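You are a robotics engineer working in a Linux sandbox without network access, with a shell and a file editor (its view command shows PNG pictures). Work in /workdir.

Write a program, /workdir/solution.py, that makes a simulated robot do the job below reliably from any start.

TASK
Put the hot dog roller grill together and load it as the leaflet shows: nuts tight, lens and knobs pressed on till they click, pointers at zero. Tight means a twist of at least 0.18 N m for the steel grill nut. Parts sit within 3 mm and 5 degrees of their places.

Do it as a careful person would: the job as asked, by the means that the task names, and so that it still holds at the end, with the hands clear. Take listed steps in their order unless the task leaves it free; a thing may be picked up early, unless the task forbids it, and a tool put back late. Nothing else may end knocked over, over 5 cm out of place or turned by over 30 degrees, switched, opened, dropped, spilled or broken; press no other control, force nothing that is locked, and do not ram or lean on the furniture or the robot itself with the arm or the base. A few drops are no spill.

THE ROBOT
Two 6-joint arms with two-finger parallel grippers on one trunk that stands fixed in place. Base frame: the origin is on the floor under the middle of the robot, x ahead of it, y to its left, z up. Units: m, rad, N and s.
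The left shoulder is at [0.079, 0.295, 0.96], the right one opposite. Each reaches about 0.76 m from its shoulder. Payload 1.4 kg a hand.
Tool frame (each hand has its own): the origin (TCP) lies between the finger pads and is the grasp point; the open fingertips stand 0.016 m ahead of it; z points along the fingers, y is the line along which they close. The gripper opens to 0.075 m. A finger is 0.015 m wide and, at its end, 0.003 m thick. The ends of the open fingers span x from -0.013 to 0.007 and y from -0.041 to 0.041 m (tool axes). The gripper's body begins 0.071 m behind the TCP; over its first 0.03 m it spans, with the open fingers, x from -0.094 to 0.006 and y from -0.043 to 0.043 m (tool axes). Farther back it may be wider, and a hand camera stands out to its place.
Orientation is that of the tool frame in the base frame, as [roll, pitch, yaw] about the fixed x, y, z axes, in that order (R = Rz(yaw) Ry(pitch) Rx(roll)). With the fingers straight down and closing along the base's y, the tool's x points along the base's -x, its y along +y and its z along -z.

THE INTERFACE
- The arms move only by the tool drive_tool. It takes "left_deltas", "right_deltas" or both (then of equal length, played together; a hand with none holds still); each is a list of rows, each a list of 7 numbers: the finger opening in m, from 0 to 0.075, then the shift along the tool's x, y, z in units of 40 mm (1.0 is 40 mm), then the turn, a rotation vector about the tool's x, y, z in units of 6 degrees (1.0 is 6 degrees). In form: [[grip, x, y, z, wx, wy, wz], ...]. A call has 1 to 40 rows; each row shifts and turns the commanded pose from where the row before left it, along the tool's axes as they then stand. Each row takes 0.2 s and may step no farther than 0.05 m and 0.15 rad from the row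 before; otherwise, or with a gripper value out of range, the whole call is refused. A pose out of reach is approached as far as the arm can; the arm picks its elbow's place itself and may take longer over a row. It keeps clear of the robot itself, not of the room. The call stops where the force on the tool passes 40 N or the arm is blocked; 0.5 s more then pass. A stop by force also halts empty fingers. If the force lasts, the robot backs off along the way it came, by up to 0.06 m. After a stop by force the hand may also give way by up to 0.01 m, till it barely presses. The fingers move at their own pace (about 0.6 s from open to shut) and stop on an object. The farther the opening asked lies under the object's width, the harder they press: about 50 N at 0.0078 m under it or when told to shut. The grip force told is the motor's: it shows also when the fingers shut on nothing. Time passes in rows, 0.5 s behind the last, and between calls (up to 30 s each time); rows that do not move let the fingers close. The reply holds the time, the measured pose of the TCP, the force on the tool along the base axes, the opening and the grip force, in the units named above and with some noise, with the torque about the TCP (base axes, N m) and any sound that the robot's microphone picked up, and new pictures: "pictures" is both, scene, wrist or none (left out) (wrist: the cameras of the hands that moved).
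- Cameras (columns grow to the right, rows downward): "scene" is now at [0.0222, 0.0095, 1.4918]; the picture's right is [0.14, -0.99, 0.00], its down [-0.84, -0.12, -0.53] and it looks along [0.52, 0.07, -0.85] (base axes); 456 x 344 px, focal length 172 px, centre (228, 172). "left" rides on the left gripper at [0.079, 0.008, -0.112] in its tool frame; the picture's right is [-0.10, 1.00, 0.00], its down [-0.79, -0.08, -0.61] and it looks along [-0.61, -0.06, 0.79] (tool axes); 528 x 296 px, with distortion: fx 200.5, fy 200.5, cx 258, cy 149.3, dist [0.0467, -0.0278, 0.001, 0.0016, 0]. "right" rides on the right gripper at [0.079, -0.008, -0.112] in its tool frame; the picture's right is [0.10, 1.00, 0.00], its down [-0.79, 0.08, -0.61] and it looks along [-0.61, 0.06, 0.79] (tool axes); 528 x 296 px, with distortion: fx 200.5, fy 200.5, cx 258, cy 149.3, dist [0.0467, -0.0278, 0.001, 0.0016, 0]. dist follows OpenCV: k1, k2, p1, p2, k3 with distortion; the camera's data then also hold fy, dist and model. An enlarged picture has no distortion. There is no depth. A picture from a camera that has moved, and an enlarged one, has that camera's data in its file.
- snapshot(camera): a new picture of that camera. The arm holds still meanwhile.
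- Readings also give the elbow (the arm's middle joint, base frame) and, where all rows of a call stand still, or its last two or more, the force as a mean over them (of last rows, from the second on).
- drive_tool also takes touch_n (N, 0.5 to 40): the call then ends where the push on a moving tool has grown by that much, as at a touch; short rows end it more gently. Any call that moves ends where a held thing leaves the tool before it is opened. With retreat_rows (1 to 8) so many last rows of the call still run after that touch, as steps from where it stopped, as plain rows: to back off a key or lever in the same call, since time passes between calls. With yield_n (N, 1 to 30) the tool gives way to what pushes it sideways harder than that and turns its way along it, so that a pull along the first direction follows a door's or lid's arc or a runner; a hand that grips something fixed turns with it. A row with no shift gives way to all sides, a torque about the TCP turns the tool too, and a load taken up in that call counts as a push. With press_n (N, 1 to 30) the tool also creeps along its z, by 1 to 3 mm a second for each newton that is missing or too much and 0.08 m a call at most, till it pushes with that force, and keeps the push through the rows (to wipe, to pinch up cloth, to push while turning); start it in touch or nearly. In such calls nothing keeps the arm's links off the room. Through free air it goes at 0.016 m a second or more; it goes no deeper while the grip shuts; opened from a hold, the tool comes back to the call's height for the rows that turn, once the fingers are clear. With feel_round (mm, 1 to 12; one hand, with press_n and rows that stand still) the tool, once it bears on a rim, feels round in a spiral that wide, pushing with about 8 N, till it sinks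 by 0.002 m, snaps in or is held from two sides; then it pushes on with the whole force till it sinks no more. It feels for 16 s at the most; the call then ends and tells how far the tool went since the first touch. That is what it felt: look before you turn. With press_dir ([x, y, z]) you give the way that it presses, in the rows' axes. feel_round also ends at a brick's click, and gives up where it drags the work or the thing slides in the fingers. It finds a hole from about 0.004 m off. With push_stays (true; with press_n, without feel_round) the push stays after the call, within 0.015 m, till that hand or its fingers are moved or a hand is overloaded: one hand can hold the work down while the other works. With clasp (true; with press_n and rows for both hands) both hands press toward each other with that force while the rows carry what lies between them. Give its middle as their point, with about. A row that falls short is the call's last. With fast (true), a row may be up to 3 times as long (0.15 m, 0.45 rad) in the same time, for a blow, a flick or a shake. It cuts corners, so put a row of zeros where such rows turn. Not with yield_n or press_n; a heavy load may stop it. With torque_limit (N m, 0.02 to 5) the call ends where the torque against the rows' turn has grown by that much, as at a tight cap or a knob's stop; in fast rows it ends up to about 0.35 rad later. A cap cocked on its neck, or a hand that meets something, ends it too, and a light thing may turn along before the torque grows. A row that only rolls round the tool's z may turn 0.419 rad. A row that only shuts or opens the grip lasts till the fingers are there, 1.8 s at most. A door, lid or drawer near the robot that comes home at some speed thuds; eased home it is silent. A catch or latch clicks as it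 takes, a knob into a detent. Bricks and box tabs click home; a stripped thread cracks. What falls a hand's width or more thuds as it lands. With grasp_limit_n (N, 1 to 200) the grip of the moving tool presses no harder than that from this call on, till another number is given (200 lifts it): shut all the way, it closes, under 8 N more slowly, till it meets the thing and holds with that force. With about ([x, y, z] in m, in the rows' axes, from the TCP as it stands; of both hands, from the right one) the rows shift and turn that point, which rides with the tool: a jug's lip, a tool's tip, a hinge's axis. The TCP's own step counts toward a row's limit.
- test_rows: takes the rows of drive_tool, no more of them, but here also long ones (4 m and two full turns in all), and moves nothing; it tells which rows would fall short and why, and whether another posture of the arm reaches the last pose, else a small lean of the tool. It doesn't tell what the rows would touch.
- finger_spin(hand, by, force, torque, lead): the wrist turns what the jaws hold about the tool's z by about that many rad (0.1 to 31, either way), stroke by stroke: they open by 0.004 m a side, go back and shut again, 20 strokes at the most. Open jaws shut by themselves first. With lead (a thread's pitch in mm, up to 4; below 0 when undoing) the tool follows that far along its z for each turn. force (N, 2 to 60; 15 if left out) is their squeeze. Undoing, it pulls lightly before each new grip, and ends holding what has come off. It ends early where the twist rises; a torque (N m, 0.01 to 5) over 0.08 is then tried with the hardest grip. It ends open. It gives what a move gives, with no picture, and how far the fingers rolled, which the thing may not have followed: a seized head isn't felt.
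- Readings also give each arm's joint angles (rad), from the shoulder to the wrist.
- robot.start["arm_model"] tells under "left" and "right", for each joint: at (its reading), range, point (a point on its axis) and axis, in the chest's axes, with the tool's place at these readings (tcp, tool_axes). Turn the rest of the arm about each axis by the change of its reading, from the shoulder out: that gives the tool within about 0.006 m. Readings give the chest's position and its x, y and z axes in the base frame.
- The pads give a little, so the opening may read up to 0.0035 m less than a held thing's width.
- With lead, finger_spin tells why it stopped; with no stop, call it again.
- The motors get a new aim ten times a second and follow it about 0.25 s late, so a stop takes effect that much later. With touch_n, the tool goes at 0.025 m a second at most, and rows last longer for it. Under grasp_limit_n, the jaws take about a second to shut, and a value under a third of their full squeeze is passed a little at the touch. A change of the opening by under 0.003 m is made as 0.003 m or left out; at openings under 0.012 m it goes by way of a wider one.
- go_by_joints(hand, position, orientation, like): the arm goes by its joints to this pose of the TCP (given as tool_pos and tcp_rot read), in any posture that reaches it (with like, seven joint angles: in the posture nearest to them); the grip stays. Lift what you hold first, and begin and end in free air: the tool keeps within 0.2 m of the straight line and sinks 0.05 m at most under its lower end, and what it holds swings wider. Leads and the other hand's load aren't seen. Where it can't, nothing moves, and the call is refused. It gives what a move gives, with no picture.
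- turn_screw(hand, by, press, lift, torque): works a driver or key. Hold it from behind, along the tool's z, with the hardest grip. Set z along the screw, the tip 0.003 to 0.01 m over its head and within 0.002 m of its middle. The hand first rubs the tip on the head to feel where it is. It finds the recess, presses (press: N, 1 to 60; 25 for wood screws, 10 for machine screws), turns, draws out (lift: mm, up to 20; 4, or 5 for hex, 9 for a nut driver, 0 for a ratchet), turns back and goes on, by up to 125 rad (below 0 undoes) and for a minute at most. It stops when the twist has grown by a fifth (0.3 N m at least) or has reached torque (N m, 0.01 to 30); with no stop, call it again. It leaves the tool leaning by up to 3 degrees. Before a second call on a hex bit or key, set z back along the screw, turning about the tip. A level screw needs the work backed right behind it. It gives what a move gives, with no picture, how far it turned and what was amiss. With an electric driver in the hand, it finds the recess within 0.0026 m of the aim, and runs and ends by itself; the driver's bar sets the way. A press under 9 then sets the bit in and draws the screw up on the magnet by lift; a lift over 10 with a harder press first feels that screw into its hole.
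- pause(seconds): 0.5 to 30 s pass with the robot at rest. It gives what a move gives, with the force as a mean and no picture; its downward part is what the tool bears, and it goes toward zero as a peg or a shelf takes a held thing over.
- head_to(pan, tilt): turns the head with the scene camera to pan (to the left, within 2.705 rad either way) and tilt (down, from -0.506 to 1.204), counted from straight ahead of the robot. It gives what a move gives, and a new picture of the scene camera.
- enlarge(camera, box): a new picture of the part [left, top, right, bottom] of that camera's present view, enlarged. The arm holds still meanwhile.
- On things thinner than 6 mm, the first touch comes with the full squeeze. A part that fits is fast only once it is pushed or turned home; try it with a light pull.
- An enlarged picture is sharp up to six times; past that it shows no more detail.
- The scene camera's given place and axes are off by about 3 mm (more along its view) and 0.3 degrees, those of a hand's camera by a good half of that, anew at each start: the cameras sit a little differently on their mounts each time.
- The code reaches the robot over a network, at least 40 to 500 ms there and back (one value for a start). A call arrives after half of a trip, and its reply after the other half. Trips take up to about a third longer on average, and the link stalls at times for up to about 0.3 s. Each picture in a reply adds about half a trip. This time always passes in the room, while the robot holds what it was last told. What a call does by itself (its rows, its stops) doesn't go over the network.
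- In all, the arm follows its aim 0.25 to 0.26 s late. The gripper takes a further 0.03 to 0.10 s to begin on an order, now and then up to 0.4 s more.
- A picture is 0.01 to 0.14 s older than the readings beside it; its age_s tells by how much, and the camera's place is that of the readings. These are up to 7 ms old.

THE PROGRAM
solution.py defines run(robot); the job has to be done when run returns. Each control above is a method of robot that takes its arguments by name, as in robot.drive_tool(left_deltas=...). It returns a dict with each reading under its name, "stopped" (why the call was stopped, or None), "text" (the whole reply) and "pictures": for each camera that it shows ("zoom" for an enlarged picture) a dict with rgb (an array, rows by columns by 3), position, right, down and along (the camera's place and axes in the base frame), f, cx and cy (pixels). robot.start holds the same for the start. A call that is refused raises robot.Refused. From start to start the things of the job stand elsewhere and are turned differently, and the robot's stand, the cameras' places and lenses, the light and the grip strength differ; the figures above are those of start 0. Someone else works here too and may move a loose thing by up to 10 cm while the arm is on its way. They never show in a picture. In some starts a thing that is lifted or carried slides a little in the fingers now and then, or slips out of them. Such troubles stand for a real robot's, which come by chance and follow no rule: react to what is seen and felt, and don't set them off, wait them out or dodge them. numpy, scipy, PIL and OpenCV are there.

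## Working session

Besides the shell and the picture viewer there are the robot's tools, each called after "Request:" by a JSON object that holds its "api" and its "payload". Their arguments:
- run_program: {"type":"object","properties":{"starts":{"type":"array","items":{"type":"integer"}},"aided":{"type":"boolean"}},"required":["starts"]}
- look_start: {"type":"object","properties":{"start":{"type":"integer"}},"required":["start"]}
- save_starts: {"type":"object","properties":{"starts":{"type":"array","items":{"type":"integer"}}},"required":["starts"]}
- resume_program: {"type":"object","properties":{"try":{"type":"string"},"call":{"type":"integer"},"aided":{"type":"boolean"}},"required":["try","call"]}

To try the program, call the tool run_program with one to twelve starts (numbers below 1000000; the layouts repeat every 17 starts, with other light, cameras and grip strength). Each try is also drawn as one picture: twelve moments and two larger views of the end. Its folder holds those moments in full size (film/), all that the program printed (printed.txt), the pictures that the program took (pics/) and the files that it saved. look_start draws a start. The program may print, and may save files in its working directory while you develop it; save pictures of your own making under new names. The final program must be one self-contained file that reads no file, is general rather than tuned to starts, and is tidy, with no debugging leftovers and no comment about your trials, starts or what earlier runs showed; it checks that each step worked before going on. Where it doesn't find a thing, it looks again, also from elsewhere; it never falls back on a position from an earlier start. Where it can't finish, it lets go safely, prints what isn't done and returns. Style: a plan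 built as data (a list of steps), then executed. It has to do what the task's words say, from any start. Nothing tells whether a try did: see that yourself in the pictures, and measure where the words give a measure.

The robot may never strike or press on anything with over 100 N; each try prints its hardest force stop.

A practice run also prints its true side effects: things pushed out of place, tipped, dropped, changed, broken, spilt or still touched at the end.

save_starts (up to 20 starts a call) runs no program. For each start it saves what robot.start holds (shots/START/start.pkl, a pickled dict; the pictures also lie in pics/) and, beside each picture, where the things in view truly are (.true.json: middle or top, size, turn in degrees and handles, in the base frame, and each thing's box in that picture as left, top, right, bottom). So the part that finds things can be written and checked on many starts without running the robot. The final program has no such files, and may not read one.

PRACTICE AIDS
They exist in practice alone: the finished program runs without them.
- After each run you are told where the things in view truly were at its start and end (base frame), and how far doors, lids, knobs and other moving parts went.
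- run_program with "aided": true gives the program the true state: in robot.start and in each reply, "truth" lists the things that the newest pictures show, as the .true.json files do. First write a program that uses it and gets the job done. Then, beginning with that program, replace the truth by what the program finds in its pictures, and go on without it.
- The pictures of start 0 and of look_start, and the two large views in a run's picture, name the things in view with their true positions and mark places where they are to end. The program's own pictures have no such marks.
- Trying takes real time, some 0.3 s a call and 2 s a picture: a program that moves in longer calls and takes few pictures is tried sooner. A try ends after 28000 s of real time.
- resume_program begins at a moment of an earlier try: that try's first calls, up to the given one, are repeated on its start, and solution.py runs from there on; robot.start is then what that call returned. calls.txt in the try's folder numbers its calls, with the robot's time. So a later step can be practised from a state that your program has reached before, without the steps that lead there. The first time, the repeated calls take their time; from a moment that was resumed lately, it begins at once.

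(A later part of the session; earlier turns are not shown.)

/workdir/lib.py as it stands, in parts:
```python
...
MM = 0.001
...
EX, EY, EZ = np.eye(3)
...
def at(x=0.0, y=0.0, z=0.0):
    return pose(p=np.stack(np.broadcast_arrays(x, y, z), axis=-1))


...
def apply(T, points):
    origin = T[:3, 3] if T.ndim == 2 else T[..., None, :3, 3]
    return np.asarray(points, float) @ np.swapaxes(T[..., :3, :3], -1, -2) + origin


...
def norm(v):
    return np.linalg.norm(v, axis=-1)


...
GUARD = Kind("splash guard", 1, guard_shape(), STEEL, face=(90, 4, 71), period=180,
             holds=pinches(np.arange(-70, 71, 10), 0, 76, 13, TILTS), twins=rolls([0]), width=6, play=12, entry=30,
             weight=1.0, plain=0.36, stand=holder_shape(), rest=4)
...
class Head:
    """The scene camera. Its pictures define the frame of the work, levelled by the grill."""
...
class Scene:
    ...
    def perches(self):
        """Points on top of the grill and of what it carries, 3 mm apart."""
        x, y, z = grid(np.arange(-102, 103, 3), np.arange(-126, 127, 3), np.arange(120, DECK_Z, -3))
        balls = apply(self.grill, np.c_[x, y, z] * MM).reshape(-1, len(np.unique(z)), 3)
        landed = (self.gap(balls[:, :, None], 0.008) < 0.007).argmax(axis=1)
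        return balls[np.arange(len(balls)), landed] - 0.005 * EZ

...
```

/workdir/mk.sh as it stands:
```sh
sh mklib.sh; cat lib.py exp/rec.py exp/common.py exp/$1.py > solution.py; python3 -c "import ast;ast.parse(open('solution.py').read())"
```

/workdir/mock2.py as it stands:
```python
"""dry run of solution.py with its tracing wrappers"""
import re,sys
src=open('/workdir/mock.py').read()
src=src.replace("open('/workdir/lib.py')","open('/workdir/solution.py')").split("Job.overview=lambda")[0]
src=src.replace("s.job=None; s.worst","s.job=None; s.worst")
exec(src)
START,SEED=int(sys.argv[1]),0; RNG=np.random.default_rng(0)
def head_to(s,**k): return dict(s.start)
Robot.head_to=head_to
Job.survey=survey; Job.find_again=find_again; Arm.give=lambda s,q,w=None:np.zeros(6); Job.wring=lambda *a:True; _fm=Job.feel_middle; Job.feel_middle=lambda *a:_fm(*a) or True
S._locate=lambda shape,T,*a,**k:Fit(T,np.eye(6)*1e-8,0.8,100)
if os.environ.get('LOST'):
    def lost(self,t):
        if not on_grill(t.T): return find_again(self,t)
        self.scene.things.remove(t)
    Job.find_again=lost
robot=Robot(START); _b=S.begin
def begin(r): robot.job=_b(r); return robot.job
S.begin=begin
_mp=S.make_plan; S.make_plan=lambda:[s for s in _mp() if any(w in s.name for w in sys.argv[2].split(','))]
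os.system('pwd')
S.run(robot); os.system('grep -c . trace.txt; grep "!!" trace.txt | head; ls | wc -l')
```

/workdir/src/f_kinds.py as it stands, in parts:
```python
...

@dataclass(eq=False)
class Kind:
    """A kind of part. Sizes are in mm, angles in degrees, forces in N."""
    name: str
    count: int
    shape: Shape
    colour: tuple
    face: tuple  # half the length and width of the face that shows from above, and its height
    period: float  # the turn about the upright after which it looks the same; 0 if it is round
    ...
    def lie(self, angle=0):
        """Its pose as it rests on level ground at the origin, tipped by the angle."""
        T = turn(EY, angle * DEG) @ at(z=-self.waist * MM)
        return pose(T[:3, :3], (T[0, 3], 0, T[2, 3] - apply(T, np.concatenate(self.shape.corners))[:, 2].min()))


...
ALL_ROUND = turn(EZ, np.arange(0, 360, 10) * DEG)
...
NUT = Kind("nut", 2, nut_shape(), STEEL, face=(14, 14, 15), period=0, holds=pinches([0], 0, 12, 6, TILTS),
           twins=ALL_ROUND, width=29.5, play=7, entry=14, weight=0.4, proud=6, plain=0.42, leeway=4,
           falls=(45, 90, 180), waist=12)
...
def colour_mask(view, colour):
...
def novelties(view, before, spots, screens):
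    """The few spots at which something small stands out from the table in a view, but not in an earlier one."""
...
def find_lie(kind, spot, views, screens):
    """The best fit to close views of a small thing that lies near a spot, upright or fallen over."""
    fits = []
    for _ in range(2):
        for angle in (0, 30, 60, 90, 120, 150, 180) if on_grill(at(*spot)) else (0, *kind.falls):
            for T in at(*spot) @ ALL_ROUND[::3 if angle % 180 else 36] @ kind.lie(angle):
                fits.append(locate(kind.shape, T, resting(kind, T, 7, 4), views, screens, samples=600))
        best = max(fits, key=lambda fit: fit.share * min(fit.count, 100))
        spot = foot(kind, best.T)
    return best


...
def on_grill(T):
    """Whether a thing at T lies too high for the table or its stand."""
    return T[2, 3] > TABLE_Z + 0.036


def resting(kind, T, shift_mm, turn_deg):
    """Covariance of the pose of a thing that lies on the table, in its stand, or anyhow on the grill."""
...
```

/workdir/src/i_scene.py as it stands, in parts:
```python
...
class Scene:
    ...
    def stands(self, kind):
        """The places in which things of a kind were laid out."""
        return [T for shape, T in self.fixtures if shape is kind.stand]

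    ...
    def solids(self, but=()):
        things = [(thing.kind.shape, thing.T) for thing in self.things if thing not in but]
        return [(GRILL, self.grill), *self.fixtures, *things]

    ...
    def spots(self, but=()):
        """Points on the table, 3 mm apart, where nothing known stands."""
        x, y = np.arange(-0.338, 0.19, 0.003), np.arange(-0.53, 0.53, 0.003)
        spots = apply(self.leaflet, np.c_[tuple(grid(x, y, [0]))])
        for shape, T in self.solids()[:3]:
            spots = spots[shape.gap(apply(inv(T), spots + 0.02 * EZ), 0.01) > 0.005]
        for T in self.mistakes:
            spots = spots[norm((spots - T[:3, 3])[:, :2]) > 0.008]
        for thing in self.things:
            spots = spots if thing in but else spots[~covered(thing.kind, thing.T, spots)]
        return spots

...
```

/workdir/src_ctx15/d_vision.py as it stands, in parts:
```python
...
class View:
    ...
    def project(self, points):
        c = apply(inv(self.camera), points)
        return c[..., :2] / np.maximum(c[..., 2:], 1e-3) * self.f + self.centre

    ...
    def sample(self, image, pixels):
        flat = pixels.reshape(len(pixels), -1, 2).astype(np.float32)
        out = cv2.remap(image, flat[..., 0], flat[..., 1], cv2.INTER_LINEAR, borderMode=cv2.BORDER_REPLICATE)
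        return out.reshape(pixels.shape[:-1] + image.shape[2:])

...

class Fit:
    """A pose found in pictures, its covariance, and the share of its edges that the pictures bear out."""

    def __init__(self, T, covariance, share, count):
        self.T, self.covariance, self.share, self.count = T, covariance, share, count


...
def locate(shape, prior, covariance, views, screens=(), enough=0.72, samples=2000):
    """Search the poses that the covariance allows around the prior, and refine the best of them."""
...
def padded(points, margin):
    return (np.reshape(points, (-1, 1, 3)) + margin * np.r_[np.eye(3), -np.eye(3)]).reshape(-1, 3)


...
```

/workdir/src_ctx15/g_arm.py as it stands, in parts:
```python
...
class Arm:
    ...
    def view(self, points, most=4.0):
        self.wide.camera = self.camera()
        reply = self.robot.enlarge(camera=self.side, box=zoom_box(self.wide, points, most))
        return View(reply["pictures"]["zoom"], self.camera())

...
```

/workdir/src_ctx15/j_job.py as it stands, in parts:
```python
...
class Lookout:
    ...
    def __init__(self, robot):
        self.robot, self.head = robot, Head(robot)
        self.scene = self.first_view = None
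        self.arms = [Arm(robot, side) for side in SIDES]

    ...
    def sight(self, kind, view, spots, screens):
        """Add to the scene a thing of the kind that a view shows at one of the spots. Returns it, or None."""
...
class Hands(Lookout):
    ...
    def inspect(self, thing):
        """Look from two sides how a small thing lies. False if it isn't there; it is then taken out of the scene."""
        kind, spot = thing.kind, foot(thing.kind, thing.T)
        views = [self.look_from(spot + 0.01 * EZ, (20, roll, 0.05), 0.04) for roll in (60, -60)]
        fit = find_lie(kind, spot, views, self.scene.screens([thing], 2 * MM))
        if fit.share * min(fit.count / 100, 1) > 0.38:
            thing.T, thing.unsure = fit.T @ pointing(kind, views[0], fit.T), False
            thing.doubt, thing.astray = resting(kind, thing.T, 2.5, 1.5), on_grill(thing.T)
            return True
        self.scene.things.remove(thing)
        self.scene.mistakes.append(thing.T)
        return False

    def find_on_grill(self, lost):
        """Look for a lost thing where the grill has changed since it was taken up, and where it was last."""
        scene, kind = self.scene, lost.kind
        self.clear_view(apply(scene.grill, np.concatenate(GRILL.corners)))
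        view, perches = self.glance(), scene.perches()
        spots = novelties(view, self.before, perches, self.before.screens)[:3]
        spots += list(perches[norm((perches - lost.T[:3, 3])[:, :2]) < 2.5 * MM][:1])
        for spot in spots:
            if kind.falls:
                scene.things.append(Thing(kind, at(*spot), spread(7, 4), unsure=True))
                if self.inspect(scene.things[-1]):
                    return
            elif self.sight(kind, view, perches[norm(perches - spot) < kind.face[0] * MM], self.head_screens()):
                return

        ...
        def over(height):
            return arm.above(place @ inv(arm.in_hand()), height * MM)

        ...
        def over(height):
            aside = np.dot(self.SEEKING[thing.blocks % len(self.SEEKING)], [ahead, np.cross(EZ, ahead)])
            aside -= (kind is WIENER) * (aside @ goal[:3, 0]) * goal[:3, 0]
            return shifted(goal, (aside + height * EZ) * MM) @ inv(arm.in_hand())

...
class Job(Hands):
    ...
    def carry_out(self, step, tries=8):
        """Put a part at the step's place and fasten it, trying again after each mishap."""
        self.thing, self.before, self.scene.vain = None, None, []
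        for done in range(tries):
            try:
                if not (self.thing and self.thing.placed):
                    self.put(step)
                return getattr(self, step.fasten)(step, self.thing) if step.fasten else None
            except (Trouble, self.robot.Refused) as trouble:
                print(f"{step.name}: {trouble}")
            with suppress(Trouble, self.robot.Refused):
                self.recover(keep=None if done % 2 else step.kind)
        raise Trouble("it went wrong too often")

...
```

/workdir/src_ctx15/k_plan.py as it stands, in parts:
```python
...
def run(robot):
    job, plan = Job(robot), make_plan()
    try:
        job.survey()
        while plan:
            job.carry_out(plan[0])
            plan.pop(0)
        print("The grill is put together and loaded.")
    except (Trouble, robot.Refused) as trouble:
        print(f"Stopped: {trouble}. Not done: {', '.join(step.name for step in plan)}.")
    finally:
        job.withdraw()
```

View /workdir/v/a.png

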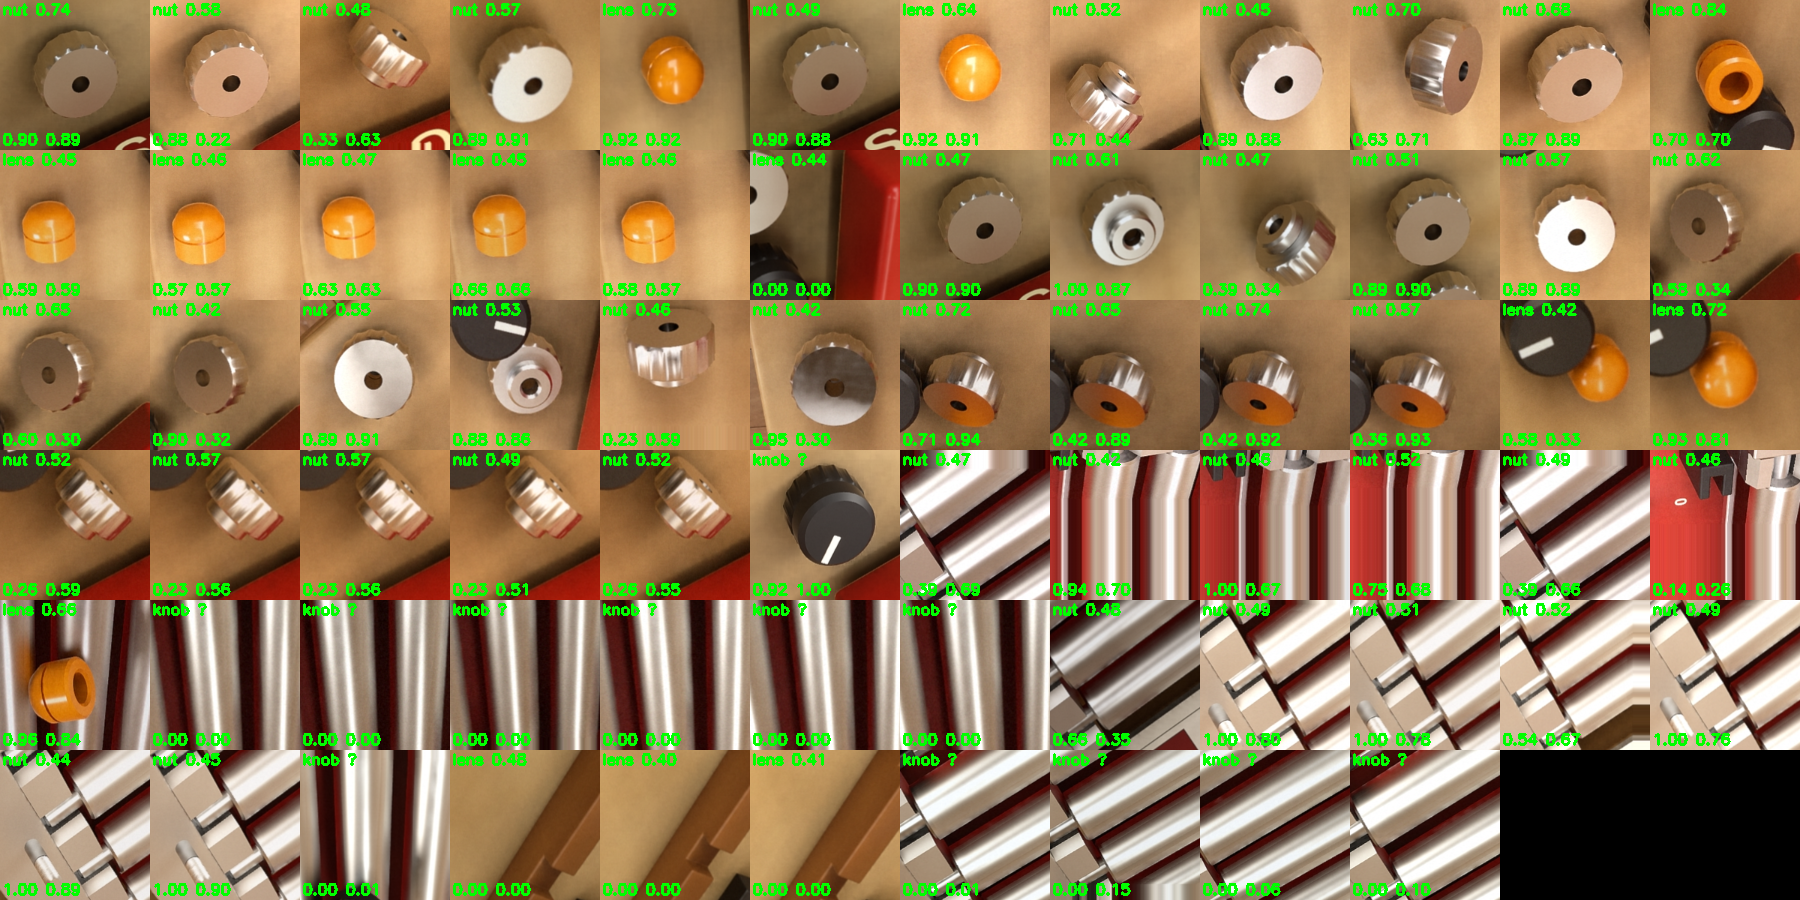

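```bash
cd /workdir; cat > /tmp/e1.py <<'E'
import sys; sys.path.insert(0,'/tmp'); from ed import sub
sub('d_vision.py','''class Fit:
    """A pose found in pictures, its covariance, and the share of its edges that the pictures bear out."""

    def __init__(self, T, covariance, share, count):
        self.T, self.covariance, self.share, self.count = T, covariance, share, count
''','''@dataclass
class Fit:
    """A pose found in pictures."""
    T: np.ndarray
    covariance: np.ndarray
    share: float  # of its edges that the pictures bear out
    count: int  # of the points on those edges
''')
sub('f_kinds.py','''    fits = []
    for _ in range(2):
        for angle in (0, 30, 60, 90, 120, 150, 180) if on_grill(at(*spot)) else (0, *kind.falls):
            for T in at(*spot) @ ALL_ROUND[::3 if angle % 180 else 36] @ kind.lie(angle):
                fits.append(locate(kind.shape, T, resting(kind, T, 7, 4), views, screens, samples=600))
        best = max(fits, key=lambda fit: fit.share * min(fit.count, 100))
''','''    masks, fits = [colour_mask(view, kind.colour) for view in views], []
    for _ in range(2):
        for angle in (0, 30, 60, 90, 120, 150, 180) if on_grill(at(*spot)) else (0, *kind.falls):
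            for T in at(*spot) @ ALL_ROUND[::3 if angle % 180 else 36] @ kind.lie(angle):
                fit = locate(kind.shape, T, resting(kind, T, 7, 4), views, screens, samples=600)
                middle = padded(apply(fit.T, kind.waist * MM * EZ), 0.005)
                tint = np.mean([view.sample(mask, view.project(middle)) for view, mask in zip(views, masks)])
                fits.append(replace(fit, share=fit.share * min(fit.count / 100, 1) * min(tint / 0.2, 1)))
        best = max(fits, key=lambda fit: fit.share)
''')
sub('f_kinds.py','''"""The best fit to close views of a small thing that lies near a spot, upright or fallen over."""''','''"""The best fit, in edges and colour, to close views of a small thing near a spot, upright or fallen over."""''')
sub('j_job.py','''        if fit.share * min(fit.count / 100, 1) > 0.38:''','''        if fit.share > (0.54 if kind is NUT and on_grill(fit.T) else 0.38):''')
sub('j_job.py','''        """Look for a lost thing where the grill has changed since it was taken up, and where it was last."""''','''        """Look for a lost thing under where it was last, and where the grill has changed since it was taken up."""''')
sub('j_job.py','''        spots = novelties(view, self.before, perches, self.before.screens)[:3]
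        spots += list(perches[norm((perches - lost.T[:3, 3])[:, :2]) < 2.5 * MM][:1])
        for spot in spots:
''','''        under = perches[norm((perches - lost.T[:3, 3])[:, :2]) < 2.5 * MM][:1]
        for spot in [*under, *novelties(view, self.before, perches, self.before.screens)[:4]]:
''')
sub('j_job.py','''        self.robot, self.head = robot, Head(robot)
''','''        self.head, self.mishaps = Head(robot), (Trouble, robot.Refused, ValueError, IndexError)
''')
sub('j_job.py','''            except (Trouble, self.robot.Refused) as trouble:''','''            except self.mishaps as trouble:''')
sub('j_job.py','''            with suppress(Trouble, self.robot.Refused):
                self.recover''','''            with suppress(*self.mishaps):
                self.recover''')
sub('j_job.py','''            with suppress(Trouble, self.robot.Refused):
                if arm.held:''','''            with suppress(*self.mishaps):
                if arm.held:''')
sub('k_plan.py','except (Trouble, robot.Refused) as trouble:','except job.mishaps as trouble:')
E
python3 /tmp/e1.py; grep -n "self.robot\b" src/j_job.py; grep -n "job.robot\|j.robot" exp/rec.py exp/common.py exp/e13.py; cat exp/e13.py; cat src/g_arm.py
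```

```text
def run(robot):
    robot=Rec(robot); job=begin(robot); job.survey(); sc=job.scene
    say([sum(t.kind is k for t in sc.things) for k in KINDS]); go(job,make_plan())
# ---------------------------------------------------------------- an arm, and what is known of its true pose

class Trouble(Exception):
    """A step went wrong in a way that another try may mend."""


class Replan(Trouble):
    """A thing lies too far from where it was thought to be for the planned move."""


class Arm:
    """Moves one arm. A Kalman filter keeps the errors of its readings, of its camera's seat and of its grasp."""

    JOINTS, PLAY, BASE, MOUNT, GRIP = (slice(i, i + 6) for i in range(0, 30, 6))
    PLAY_SPREAD = np.array([0.1, 0.12, 0.15, 0.2, 0.2, 0.2]) * DEG
    BACKLASH = 0.12 * DEG
    LEAST_BEND = 0.25  # with a straighter elbow the arm doesn't hold its pose
    SWAYING_BEND = 50 * DEG  # with a straighter elbow it sways after a move
    TIGHT_BEND = 145 * DEG  # with the elbow bent further, the hand may be in the shoulder's way
    MOST_LEAD = np.repeat((0.015, 2 * DEG), 3)

    def __init__(self, robot, side):
        self.robot, self.side = robot, side
        self.x, self.P = np.zeros(30), np.zeros((30, 30))
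        self.P[self.JOINTS, self.JOINTS] = np.diag(np.array([0.8, 1.2, 1.5, 2.5, 2.5, 2.5]) * DEG) ** 2
        self.P[self.PLAY, self.PLAY] = np.diag(self.PLAY_SPREAD) ** 2
        self.P[self.BASE, self.BASE] = spread((12, 5, 5), 0.6)
        self.P[self.MOUNT, self.MOUNT] = spread(2.2, 0.25)
        self.reading = self.aim = self.read(robot.start)
        self.q, self.lash, self.lead = inverse(side, self.reading)[0], 0.0, np.zeros(6)
        self.sounds, self.adrift = "", False
        self.note(robot.start)
        self.wide = View(robot.start["pictures"][side])
        self.mount = inv(self.reading) @ self.wide.camera
        self.opening, self.held, self.grip, self.calibrated = 0.075, None, np.eye(4), False

    # -- what it knows

    def read(self, reply):
        return pose(Rotation.from_euler("xyz", reply[self.side + "_tcp_rot"]).as_matrix(),
                    reply[self.side + "_tool_pos"])

    def note(self, reply):
        """Take in the readings of a reply."""
        self.reply, self.reading = reply, self.read(reply)
        self.width, self.squeeze = (reply[self.side + key] for key in ("_gripper_width", "_gripper_force"))
        self.joints = list(reply[self.side + "_joint angles"])
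        self.sounds += str(reply.get("heard", ""))
        self.force, self.moment = (np.array(reply[self.side + key]) for key in ("_contact_force", "_moment"))
        q = inverse(self.side, self.reading)[0]
        self.lash = np.clip(self.lash - (q[0] - self.q[0]), -self.BACKLASH, self.BACKLASH)
        kept = np.exp(-0.015 - norm(q - self.q) / (60 * DEG))
        scale = np.ones(30)
        scale[self.PLAY] = kept
        self.q, self.x, self.P = q, self.x * scale, self.P * np.outer(scale, scale)
        self.P[self.PLAY, self.PLAY] += np.diag(self.PLAY_SPREAD) ** 2 * (1 - kept ** 2)

    def base(self, x):
        return nudged(at(*shoulder(self.side)), x[..., self.BASE]) @ at(*-shoulder(self.side))

    def tool(self, x=None):
        x = self.x if x is None else x
        q = self.q + x[..., self.JOINTS] + x[..., self.PLAY] + self.lash * np.eye(6)[0]
        return self.base(x) @ forward(self.side, q)

    def camera(self, x=None):
        x = self.x if x is None else x
        return self.tool(x) @ nudged(self.mount, x[..., self.MOUNT])

    def in_hand(self, x=None):
        return nudged(self.grip, (self.x if x is None else x)[..., self.GRIP])

    def load(self, x=None):
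        return self.tool(x) @ self.in_hand(x)

    def shape(self):
        return Shape().add(arm_shape(self.side, self.q + self.x[self.JOINTS], self.width), self.base(self.x))

    def set_grip(self, grip, covariance):
        self.grip, self.x[self.GRIP], self.P[self.GRIP], self.P[:, self.GRIP] = grip, 0, 0, 0
        self.P[self.GRIP, self.GRIP] = covariance

    def solve(self, T):
        """The readings of the joints at which the tool truly lies at T, and the room left in the arm's range."""
        q, true_room = inverse(self.side, inv(self.base(self.x)) @ T)
        q = q - self.x[self.JOINTS] - self.x[self.PLAY]
        stretch = (UPPER_ARM + FOREARM) * (1 - np.cos((q[..., 2] - ELBOW_ZERO).clip(0) / 2))
        room = np.minimum(stretch, 0.1 * np.minimum(q - JOINT_MIN, JOINT_MAX - q).min(axis=-1))
        return q, np.minimum(room, true_room)

    # -- what it sees

    def view(self, points, most=4.0):
        self.wide.camera = self.camera()
        reply = self.robot.enlarge(camera=self.side, box=zoom_box(self.wide, points, most))
        return View(reply["pictures"]["zoom"], self.camera())

    def twist_about(self, point):
        """The torque on the tool about the upright through a point."""
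        return (self.moment + np.cross(self.tool()[:3, 3] - point, self.force))[2]

    def observe(self, shape, place, views, slack, screens=(), least=0.4, riding=True, **search):
        """Fit a shape whose pose is place(state) to views, and learn from where it lies. Returns the fit or None."""
        start, camera = self.x.copy(), self.camera()

        def seen(x):
            x = x + np.r_[np.zeros((1, 30)), 1e-6 * np.eye(30)]
            T = np.broadcast_to(camera @ inv(self.camera(x)) @ place(x) if riding else place(x), (31, 4, 4))
            H = offset(T[0], T[1:]).T / 1e-6
            return T[0], H, H @ self.P @ H.T + slack

        prior, H, S = seen(start)
        fit = locate(shape, prior, S, views, screens, **search)
        if fit.share < least or fit.count < 8:
            return None
        for _ in range(3):
            T, H, S = seen(self.x)
            gain = self.P @ H.T @ np.linalg.inv(S)
            self.x = start + gain @ (offset(T, fit.T) + H @ (self.x - start))
        self.P = self.P - gain @ (S - np.linalg.inv(np.linalg.inv(fit.covariance) + 1e-3 * np.linalg.inv(S))) @ gain.T
        if riding:
            fit.T = self.camera() @ inv(camera) @ fit.T
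            for view in views:
                view.camera = self.camera()
        return fit

    # -- how it moves

    def drive(self, aims, **options):
        """Send the aim through the given poses. Raises Trouble where the robot stops or the load is gone."""
        poses = [self.aim]
        for aim in aims:
            way = offset(poses[-1], aim)
            count = int(max(norm(way[:3]) / 0.045, norm(way[3:]) / 0.145)) + 1
            poses += list(nudged(poses[-1], np.outer(np.arange(1, count + 1) / count, way)))
        for i in range(0, len(poses) - 1, 40):
            part = np.array(poses[i:i + 41])
            steps = offset(np.eye(4), inv(part[:-1]) @ part[1:]) / np.repeat((0.04, 6 * DEG), 3)
            rows = np.c_[np.full(len(steps), self.opening), steps].tolist()
            self.note(self.robot.drive_tool(**{self.side + "_deltas": rows}, **options))
            self.aim = part[-1]
            if self.reply["stopped"]:
                self.aim, self.lead, self.adrift = self.reading, np.zeros(6), True
                raise Trouble(self.reply["stopped"])
            if self.held and not self.grips(self.held.kind):
                raise Trouble(f"the {self.held.kind.name} is loose in the fingers")
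        self.come_to_rest()

    def come_to_rest(self):
        """Wait until a nearly stretched arm has stopped swaying."""
        for _ in range(4 if self.q[2] < self.SWAYING_BEND else 0):
            before = self.reading
            self.note(self.robot.pause(seconds=0.7))
            if norm(offset(before, self.reading)[:3]) < 0.7 * MM:
                return

    def heard_snap(self):
        return "snap" in self.sounds or "click" in self.sounds

    def grips(self, kind):
        return max(0.8, kind.width - 5) < self.width / MM < kind.width + 4 and self.squeeze > 1

    def swing(self, path, pace=0.025):
        """Go through the given joint angles, starting and ending gently."""
        path = np.array([inverse(self.side, self.aim)[0], *[q + self.give(q) for q in path]])
        fine = np.concatenate([np.linspace(a, b, 30) for a, b in zip(path, path[1:])])
        poses = forward(self.side, fine)
        steps = offset(poses[:-1], poses[1:])
        run = np.r_[0, np.cumsum(np.maximum(norm(steps[:, :3]) / pace, norm(steps[:, 3:]) / (4 * pace)) + 1e-9)]
        speeds = np.arange(int(run[-1]) + 5) + 1.0
        speeds = np.minimum(3, np.minimum(speeds, speeds[::-1]))
        marks = np.cumsum(speeds) / speeds.sum() * run[-1]
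        self.lead = np.zeros(6)
        self.drive(forward(self.side, np.array([np.interp(marks, run, joint) for joint in fine.T]).T))
        miss = offset(self.reading, self.aim)
        if self.adrift or norm(miss[:3]) > 0.012 or norm(miss[3:]) > 2 * DEG:
            self.realign()
        if norm(offset(self.reading, self.aim)[:3]) > 0.04:
            self.adrift = True
            raise Trouble(f"the {self.side} arm doesn't get where it should")

    def realign(self):
        """Tell the robot the aim outright: drive sends only steps, and the robot's sum of them may have come to differ."""
        angles = Rotation.from_matrix(self.aim[:3, :3]).as_euler("xyz")
        with suppress(self.robot.Refused):
            self.note(self.robot.go_by_joints(hand=self.side, position=self.aim[:3, 3].tolist(),
                                              orientation=angles.tolist(), like=self.joints))
            self.adrift = False
            self.come_to_rest()

    def aim_for(self, T, push=(0, 0, 0)):
        """The aim that brings the tool to T, bears its load and presses with push, as the joints are soft."""
        q = self.solve(T)[0]
        ahead = q[0] - self.q[0] - self.lash
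        q[0] += self.BACKLASH * np.sign(ahead) if abs(ahead) > 0.03 * DEG else -self.lash
        give = self.give(q, np.r_[push, 0, 0, 0])
        q = inverse(self.side, nudged(forward(self.side, q), self.lead), self.LEAST_BEND)[0] + give
        return forward(self.side, np.clip(q, JOINT_MIN, JOINT_MAX))

    def give(self, q, wrench=np.zeros(6)):
        """How far the joints give way to the load and to a force and torque that the tool exerts."""
        if self.held:
            lift = self.held.kind.weight * EZ
            wrench = wrench + np.r_[lift, np.cross(forward(self.side, q)[:3, :3] @ self.in_hand()[:3, 3], lift)]
        return jacobian(self.side, q).T @ wrench / JOINT_STIFFNESS

    def move(self, T, pace=0.012, push=(0, 0, 0)):
        """Take the tool straight to T. Returns the nudge by which it misses T."""
        way = offset(self.aim, self.aim_for(T, push))
        count = int(max(norm(way[:3]) / pace, norm(way[3:]) / (5 * pace))) + 1
        self.drive(nudged(self.aim, np.outer(np.arange(1, count + 1) / count, way)))
        return offset(self.tool(), T)

    def follow(self, opening, poses, push=(0, 0, 0), **options):
        """Set the fingers, then take the tool through the poses. Returns the nudge by which it misses the last."""
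        self.opening = opening
        self.drive([self.aim, *[self.aim_for(T, push) for T in poses]], **options)
        return offset(self.tool(), poses[-1])

    def above(self, T, height):
        """The pose of the tool that high over T, drawn in toward the shoulder where the arm is too short for it."""
        T = shifted(T, height * unit(EZ - T[2, 1] * T[:3, 1]))
        inward = unit((shoulder(self.side) - T[:3, 3]) * (1, 1, 0))
        return shifted(T, np.clip(0.004 - self.solve(T)[1], 0, 0.3 * height) * inward)

    def settle(self, T, sideways=1.0, upward=1.5, turned=0.6, tries=6):
        """Take the tool to T and correct it until it rests there within so many mm and degrees."""
        for _ in range(tries):
            miss = self.move(T)
            if norm(miss[:2]) < sideways * MM and abs(miss[2]) < upward * MM and norm(miss[3:]) < turned * DEG:
                return True
            self.correct(miss)
        return False

    def correct(self, miss, gain=0.7):
        """Let the aim lead by more, where the tool falls short of its goal."""
        self.lead = (self.lead + gain * miss.clip(-0.012, 0.012)).clip(-self.MOST_LEAD, self.MOST_LEAD)

    def relax(self):
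        """Stop pushing: aim at where the tool is."""
        self.lead = np.zeros(6)
        way = offset(self.aim, forward(self.side, self.q + self.give(self.q)))
        self.drive(nudged(self.aim, np.outer((0.3, 0.6, 0.85, 1), way)))

    def jaws(self, opening, **options):
        self.opening = float(np.clip(opening, 0, 0.075))
        self.drive(self.aim[None], **options)
```

```bash
cd /workdir; sh mk.sh e13; time python3 mock2.py 0 "roller 1,left nut,lens,left knob,wiener 1,drip" 2>&1 | tail -8; ONLY=lens,guard,roller,wiener,cover python3 svtest.py 34 14 29 53 74 49 | cut -c1-150
```

```text
/tmp/mock21064
293
#2 !! [1, 4, 2, 5, 2, 2, 1, 1]
#230 !! END t 291 cpu 21
99
#2 [1, 4, 2, 5, 2, 2, 1, 1]
#230 END t 291 cpu 21
34 L0  wien 0.96/-0.01  cove 0.75/0.00  roll 0.58/-0.05  lens 0.54/0.28  guar 0.52/0.30  14s
14 L14 wien 0.89/-0.05  cove 0.63/0.00  roll 0.55/0.00  lens 0.55/0.27  guar 0.11/0.38  13s
29 L12 wien 0.69/0.53  cove 0.69/0.00  roll 0.59/-0.04  lens 0.75/0.26  guar 0.51/0.40  14s
53 L2  wien 0.85/-0.11  cove 0.60/0.07  roll 0.39/-0.02  lens 0.75/0.25  guar 0.53/0.34  20s
74 L6  wien 0.96/-0.05  cove 0.66/0.00  roll 0.58/-0.02  lens 0.76/0.30  guar 0.56/0.52  16s
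49 L15 wien 0.80/-0.08  cove 0.69/0.00  roll -0.12/0.49! lens 0.76/0.24  guar 0.66/0.29  13s
real	0m14.983s
user	0m20.764s
sys	0m0.552s
```

```bash
cd /workdir; grep -n "def holder_shape" -A6 src/c_kit.py; grep -n "spots(" src/*.py | cut -c1-150
```

```text
133:def holder_shape():
134-    return Shape().box((-56, 56), (-19, 19), (-4, 18), False)
135-
136-
137-# ---------------------------------------------------------------- the hand (mm, in the tool frame)
138-
139-TIP_Z = 16
src/i_scene.py:98:    def spots(self, but=()):
src/j_job.py:36:        self.clear_view(self.scene.spots()[::37])
src/j_job.py:47:            for T in search(kind, self.first_view, self.scene.spots(), screens, kind.count):
src/j_job.py:72:        spots = scene.spots()
src/j_job.py:250:        self.sight(kind, view, scene.spots(), screens)
src/j_job.py:252:        for spot in novelties(view, self.first_view, scene.spots(), screens + scene.screens()) if kind.falls else ():
src/j_job.py:257:            view, spots = self.look_from(target, (15, 0, 0.25), 0.18), scene.spots()
```

```bash
cd /workdir; cat > /tmp/e1.py <<'E'
import sys; sys.path.insert(0,'/tmp'); from ed import sub
sub('i_scene.py','''    def spots(self, but=()):
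        """Points on the table, 3 mm apart, where nothing known stands."""''','''    def spots(self, kind=None):
        """Points on the table, 3 mm apart, where nothing known is in the way of a thing of the kind."""''')
sub('i_scene.py','''        for shape, T in self.solids()[:3]:
            spots = spots[shape''','''        for shape, T in self.solids()[:3] + [(GUARD.stand, T) for T in self.stands(GUARD) if kind is not GUARD]:
            spots = spots[shape''')
sub('i_scene.py','''spots = spots if thing in but else spots[~covered''','''spots = spots[~covered''')
sub('j_job.py','''        spots = scene.spots()
        found''','''        spots = scene.spots(thing.kind)
        found''')
sub('j_job.py','self.sight(kind, view, scene.spots(), screens)','self.sight(kind, view, scene.spots(kind), screens)')
sub('j_job.py','(15, 0, 0.25), 0.18), scene.spots()','(15, 0, 0.25), 0.18), scene.spots(kind)')
E
python3 /tmp/e1.py; sh mk.sh e13; python3 mock2.py 0 "roller 1,left nut,lens,left knob,wiener 1,drip" 2>&1 | tail -3; LOST=1 python3 mock2.py 0 "roller 1,left nut,lens,wiener 1" 2>&1 | tail -12 | cut -c1-150
```

```text
99
#2 [1, 4, 2, 5, 2, 2, 1, 1]
#230 END t 291 cpu 20
/tmp/mock21153
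181
#2 !! [1, 4, 2, 5, 2, 2, 1, 1]
#144 !! END t 186 cpu 10
68
#2 [1, 4, 2, 5, 2, 2, 1, 1]
#144 END t 186 cpu 10
```

Request:
{"api": "run_program", "payload": {"starts": [77,80,84,87]}}

```text
start 77: the program ran to its end; ended at 2181 s after 1320 calls; force stops 0; side effects: none; picture: runs/036_start77/film.png
truly, at the start (base frame, m): roller grill middle [0.57, 0.015, 0.795], turned -90.0 degrees; black drip pan middle [0.688, -0.305, 0.748], turned 115.0 degrees; grill roller middle [0.461, 0.446, 0.76], turned 5.0 degrees; grill roller middle [0.465, 0.396, 0.76], turned 5.0 degrees; grill roller middle [0.469, 0.346, 0.76], turned 5.0 degrees; grill roller middle [0.473, 0.296, 0.76], turned 5.0 degrees; grill roller middle [0.478, 0.245, 0.76], turned 5.0 degrees; axle cover middle [0.627, 0.304, 0.746], turned -8.0 degrees; axle cover middle [0.731, 0.368, 0.746], turned -157.0 degrees; splash guard middle [0.456, -0.412, 0.782], turned 5.0 degrees; smoked wiener middle [0.462, -0.178, 0.756], turned 1.0 degrees; smoked wiener middle [0.463, -0.228, 0.756], turned 1.0 degrees; smoked wiener middle [0.464, -0.281, 0.756], turned 1.0 degrees; smoked wiener middle [0.465, -0.328, 0.756], turned 1.0 degrees; steel grill nut middle [0.37, 0.183, 0.749], turned 134.0 degrees; grill knob middle [0.392, 0.096, 0.751], turned -63.0 degrees
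truly, at the end (base frame, m): roller grill middle [0.569, 0.015, 0.795], turned -90.0 degrees; black drip pan middle [0.599, 0.015, 0.796], turned -91.0 degrees; grill roller middle [0.656, 0.014, 0.817], turned -90.0 degrees; grill roller middle [0.566, 0.014, 0.816], turned -90.0 degrees; grill roller middle [0.626, 0.016, 0.816], turned -90.0 degrees; grill roller middle [0.596, 0.016, 0.816], turned -90.0 degrees; grill roller middle [0.535, 0.015, 0.816], turned -90.0 degrees; axle cover middle [0.597, 0.126, 0.831], turned -90.0 degrees; axle cover middle [0.597, -0.098, 0.831], turned -90.0 degrees; splash guard middle [0.51, 0.015, 0.825], turned 90.0 degrees; smoked wiener middle [0.641, 0.015, 0.831], turned 90.0 degrees; smoked wiener middle [0.611, 0.014, 0.83], turned 90.0 degrees; smoked wiener middle [0.55, 0.014, 0.83], turned 90.0 degrees; smoked wiener middle [0.581, 0.014, 0.83], turned 90.0 degrees; steel grill nut middle [0.596, -0.097, 0.846], turned 52.0 degrees; grill knob middle [0.482, 0.07, 0.796], turned -88.0 degrees
#15 [1, 4, 2, 5, 2, 2, 1, 1]
#318 right axle cover: the axle cover isn't where it was
#975 right knob: the knob sits 0.6 mm and 5.1 degrees off
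#1320 END t 2181 cpu 152

start 80: the program ran to its end; ended at 2687 s after 1265 calls; force stops 0; side effects: none; picture: runs/036_start80/film.png
truly, at the start (base frame, m): roller grill middle [0.57, 0.115, 0.795], turned -90.0 degrees; black drip pan middle [0.678, -0.215, 0.748], turned -164.0 degrees; grill roller middle [0.489, 0.483, 0.76], turned -1.0 degrees; grill roller middle [0.489, 0.433, 0.76], turned -1.0 degrees; grill roller middle [0.488, 0.383, 0.76], turned -1.0 degrees; grill roller middle [0.488, 0.333, 0.76], turned -1.0 degrees; grill roller middle [0.487, 0.282, 0.76], turned -1.0 degrees; axle cover middle [0.752, 0.513, 0.746], turned -137.0 degrees; axle cover middle [0.438, 0.564, 0.746], turned -93.0 degrees; splash guard middle [0.449, -0.303, 0.782], turned -3.0 degrees; smoked wiener middle [0.459, -0.073, 0.756], turned -5.0 degrees; smoked wiener middle [0.455, -0.123, 0.756], turned -5.0 degrees; smoked wiener middle [0.45, -0.175, 0.756], turned -5.0 degrees; smoked wiener middle [0.447, -0.222, 0.756], turned -5.0 degrees; steel grill nut middle [0.385, 0.228, 0.749], turned -11.0 degrees; grill knob middle [0.39, 0.169, 0.751], turned -60.0 degrees
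truly, at the end (base frame, m): roller grill middle [0.57, 0.115, 0.795], turned -90.0 degrees; black drip pan middle [0.596, 0.113, 0.793], turned -91.0 degrees; grill roller middle [0.565, 0.114, 0.816], turned -90.0 degrees; grill roller middle [0.597, 0.114, 0.816], turned -90.0 degrees; grill roller middle [0.627, 0.114, 0.816], turned -90.0 degrees; grill roller middle [0.657, 0.115, 0.816], turned -90.0 degrees; grill roller middle [0.536, 0.115, 0.816], turned -90.0 degrees; axle cover middle [0.597, 0.003, 0.831], turned -89.0 degrees; axle cover middle [0.595, 0.226, 0.831], turned -90.0 degrees; splash guard middle [0.51, 0.115, 0.825], turned 90.0 degrees; smoked wiener middle [0.642, 0.116, 0.83], turned -90.0 degrees; smoked wiener middle [0.612, 0.114, 0.83], turned -90.0 degrees; smoked wiener middle [0.581, 0.115, 0.83], turned -90.0 degrees; smoked wiener middle [0.551, 0.115, 0.83], turned -90.0 degrees; steel grill nut middle [0.596, 0.003, 0.846], turned -85.0 degrees; grill knob middle [0.482, 0.17, 0.796], turned -90.0 degrees
#15 [1, 4, 2, 5, 2, 2, 1, 1]
#537 right nut: stopped in row 5 (left hand): the held thing left the tool; the commanded pose is now the measured one
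#1227 wiener 4: the wiener is loose in the fingers
#1265 END t 2686 cpu 275

start 84: the program ran to its end; ended at 1701 s after 1008 calls; force stops 0; side effects: none; picture: runs/036_start84/film.png
truly, at the start (base frame, m): roller grill middle [0.57, 0.015, 0.795], turned -90.0 degrees; black drip pan middle [0.732, -0.288, 0.748], turned 128.0 degrees; grill roller middle [0.495, 0.419, 0.76], turned -5.0 degrees; grill roller middle [0.491, 0.369, 0.76], turned -5.0 degrees; grill roller middle [0.487, 0.32, 0.76], turned -5.0 degrees; grill roller middle [0.483, 0.27, 0.76], turned -5.0 degrees; grill roller middle [0.479, 0.218, 0.76], turned -5.0 degrees; axle cover middle [0.642, 0.303, 0.746], turned 0.0 degrees; axle cover middle [0.738, 0.354, 0.746], turned -27.0 degrees; splash guard middle [0.492, -0.396, 0.782], turned -3.0 degrees; smoked wiener middle [0.468, -0.174, 0.756], turned 0.0 degrees; smoked wiener middle [0.468, -0.224, 0.756], turned 0.0 degrees; smoked wiener middle [0.468, -0.277, 0.756], turned 0.0 degrees; smoked wiener middle [0.468, -0.324, 0.756], turned 0.0 degrees; steel grill nut middle [0.406, 0.141, 0.749], turned -136.0 degrees; grill knob middle [0.427, 0.033, 0.751], turned -68.0 degrees
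truly, at the end (base frame, m): roller grill middle [0.569, 0.015, 0.795], turned -90.0 degrees; black drip pan middle [0.595, 0.014, 0.793], turned -90.0 degrees; grill roller middle [0.657, 0.014, 0.816], turned -90.0 degrees; grill roller middle [0.565, 0.014, 0.816], turned -90.0 degrees; grill roller middle [0.535, 0.014, 0.816], turned -90.0 degrees; grill roller middle [0.625, 0.014, 0.816], turned -90.0 degrees; grill roller middle [0.596, 0.015, 0.816], turned -90.0 degrees; axle cover middle [0.595, 0.127, 0.831], turned -90.0 degrees; axle cover middle [0.597, -0.098, 0.831], turned -90.0 degrees; splash guard middle [0.51, 0.014, 0.825], turned 90.0 degrees; smoked wiener middle [0.641, 0.015, 0.83], turned -90.0 degrees; smoked wiener middle [0.611, 0.013, 0.83], turned 90.0 degrees; smoked wiener middle [0.58, 0.014, 0.83], turned 90.0 degrees; smoked wiener middle [0.55, 0.013, 0.83], turned 90.0 degrees; steel grill nut middle [0.596, 0.127, 0.846], turned 161.0 degrees; grill knob middle [0.482, -0.04, 0.796], turned -90.0 degrees
#15 [1, 4, 2, 5, 2, 2, 1, 1]
#1008 END t 1701 cpu 119

start 87: the program ran to its end; ended at 1214 s after 559 calls; force stops 5, the hardest at 40 N; side effects: none; picture: runs/036_start87/film.png
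truly, at the start (base frame, m): roller grill middle [0.463, 0.343, 0.795], turned -45.0 degrees; black drip pan middle [0.789, 0.213, 0.748], turned 81.0 degrees; grill roller middle [0.139, 0.581, 0.76], turned 45.0 degrees; grill roller middle [0.175, 0.546, 0.76], turned 45.0 degrees; grill roller middle [0.21, 0.511, 0.76], turned 45.0 degrees; grill roller middle [0.246, 0.476, 0.76], turned 45.0 degrees; grill roller middle [0.282, 0.44, 0.76], turned 45.0 degrees; axle cover middle [0.354, 0.762, 0.746], turned 179.0 degrees; axle cover middle [0.43, 0.644, 0.746], turned 125.0 degrees; splash guard middle [0.671, -0.024, 0.782], turned 42.0 degrees; smoked wiener middle [0.513, 0.123, 0.756], turned 43.0 degrees; smoked wiener middle [0.547, 0.086, 0.756], turned 43.0 degrees; smoked wiener middle [0.583, 0.047, 0.756], turned 43.0 degrees; smoked wiener middle [0.615, 0.012, 0.756], turned 43.0 degrees; steel grill nut middle [0.258, 0.313, 0.749], turned 66.0 degrees; grill knob middle [0.287, 0.26, 0.751], turned 93.0 degrees
truly, at the end (base frame, m): roller grill middle [0.463, 0.343, 0.795], turned -45.0 degrees; black drip pan middle [0.482, 0.359, 0.793], turned 135.0 degrees; grill roller middle [0.44, 0.319, 0.816], turned -45.0 degrees; grill roller middle [0.461, 0.34, 0.816], turned -45.0 degrees; grill roller middle [0.483, 0.361, 0.816], turned -45.0 degrees; grill roller middle [0.503, 0.383, 0.816], turned -45.0 degrees; grill roller middle [0.524, 0.404, 0.816], turned -45.0 degrees; axle cover middle [0.337, 0.79, 0.746], turned 157.0 degrees; axle cover middle [0.43, 0.644, 0.746], turned 125.0 degrees; splash guard middle [0.671, -0.024, 0.782], turned 42.0 degrees; smoked wiener middle [0.513, 0.123, 0.756], turned 43.0 degrees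; smoked wiener middle [0.547, 0.086, 0.756], turned 43.0 degrees; smoked wiener middle [0.583, 0.047, 0.756], turned 43.0 degrees; smoked wiener middle [0.615, 0.012, 0.756], turned 43.0 degrees; steel grill nut middle [0.258, 0.313, 0.749], turned 66.0 degrees; grill knob middle [0.287, 0.26, 0.751], turned 93.0 degrees
#16 [1, 4, 2, 5, 2, 2, 1, 1]
#269 left axle cover: the left arm doesn't get where it should
#280 left axle cover: stopped in row 25 (left hand): the force on the tool passed its limit at 40 N (the readings are from after the stop); the commanded pose is now the measured one
#290 left axle cover: the left arm doesn't get where it should
#299 left axle cover: stopped in row 23 (left hand): the force on the tool passed its limit at 40 N (the readings are from after the stop); the commanded pose is now the measured one
#305 left axle cover: stopped in row 24 (left hand): the force on the tool passed its limit at 40 N (the readings are from after the stop); the commanded pose is now the measured one
#311 left axle cover: stopped in row 24 (left hand): the force on the tool passed its limit at 40 N (the readings are from after the stop); the commanded pose is now the measured one
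#317 left axle cover: stopped in row 22 (left hand): the force on the tool passed its limit at 40 N (the readings are from after the stop); the commanded pose is now the measured one
#324 left axle cover: the axle cover isn't where it was
#330 GAVE UP left axle cover it went wrong too often
#361 right axle cover: the axle cover isn't where it was
#388 right axle cover: the axle cover isn't where it was
#415 right axle cover: the axle cover isn't where it was
#442 right axle cover: the axle cover isn't where it was
#469 right axle cover: the axle cover isn't where it was
#496 right axle cover: the axle cover isn't where it was
#523 right axle cover: the axle cover isn't where it was
#550 right axle cover: the axle cover isn't where it was
#556 GAVE UP right axle cover it went wrong too often
#559 END t 1213 cpu 301
```

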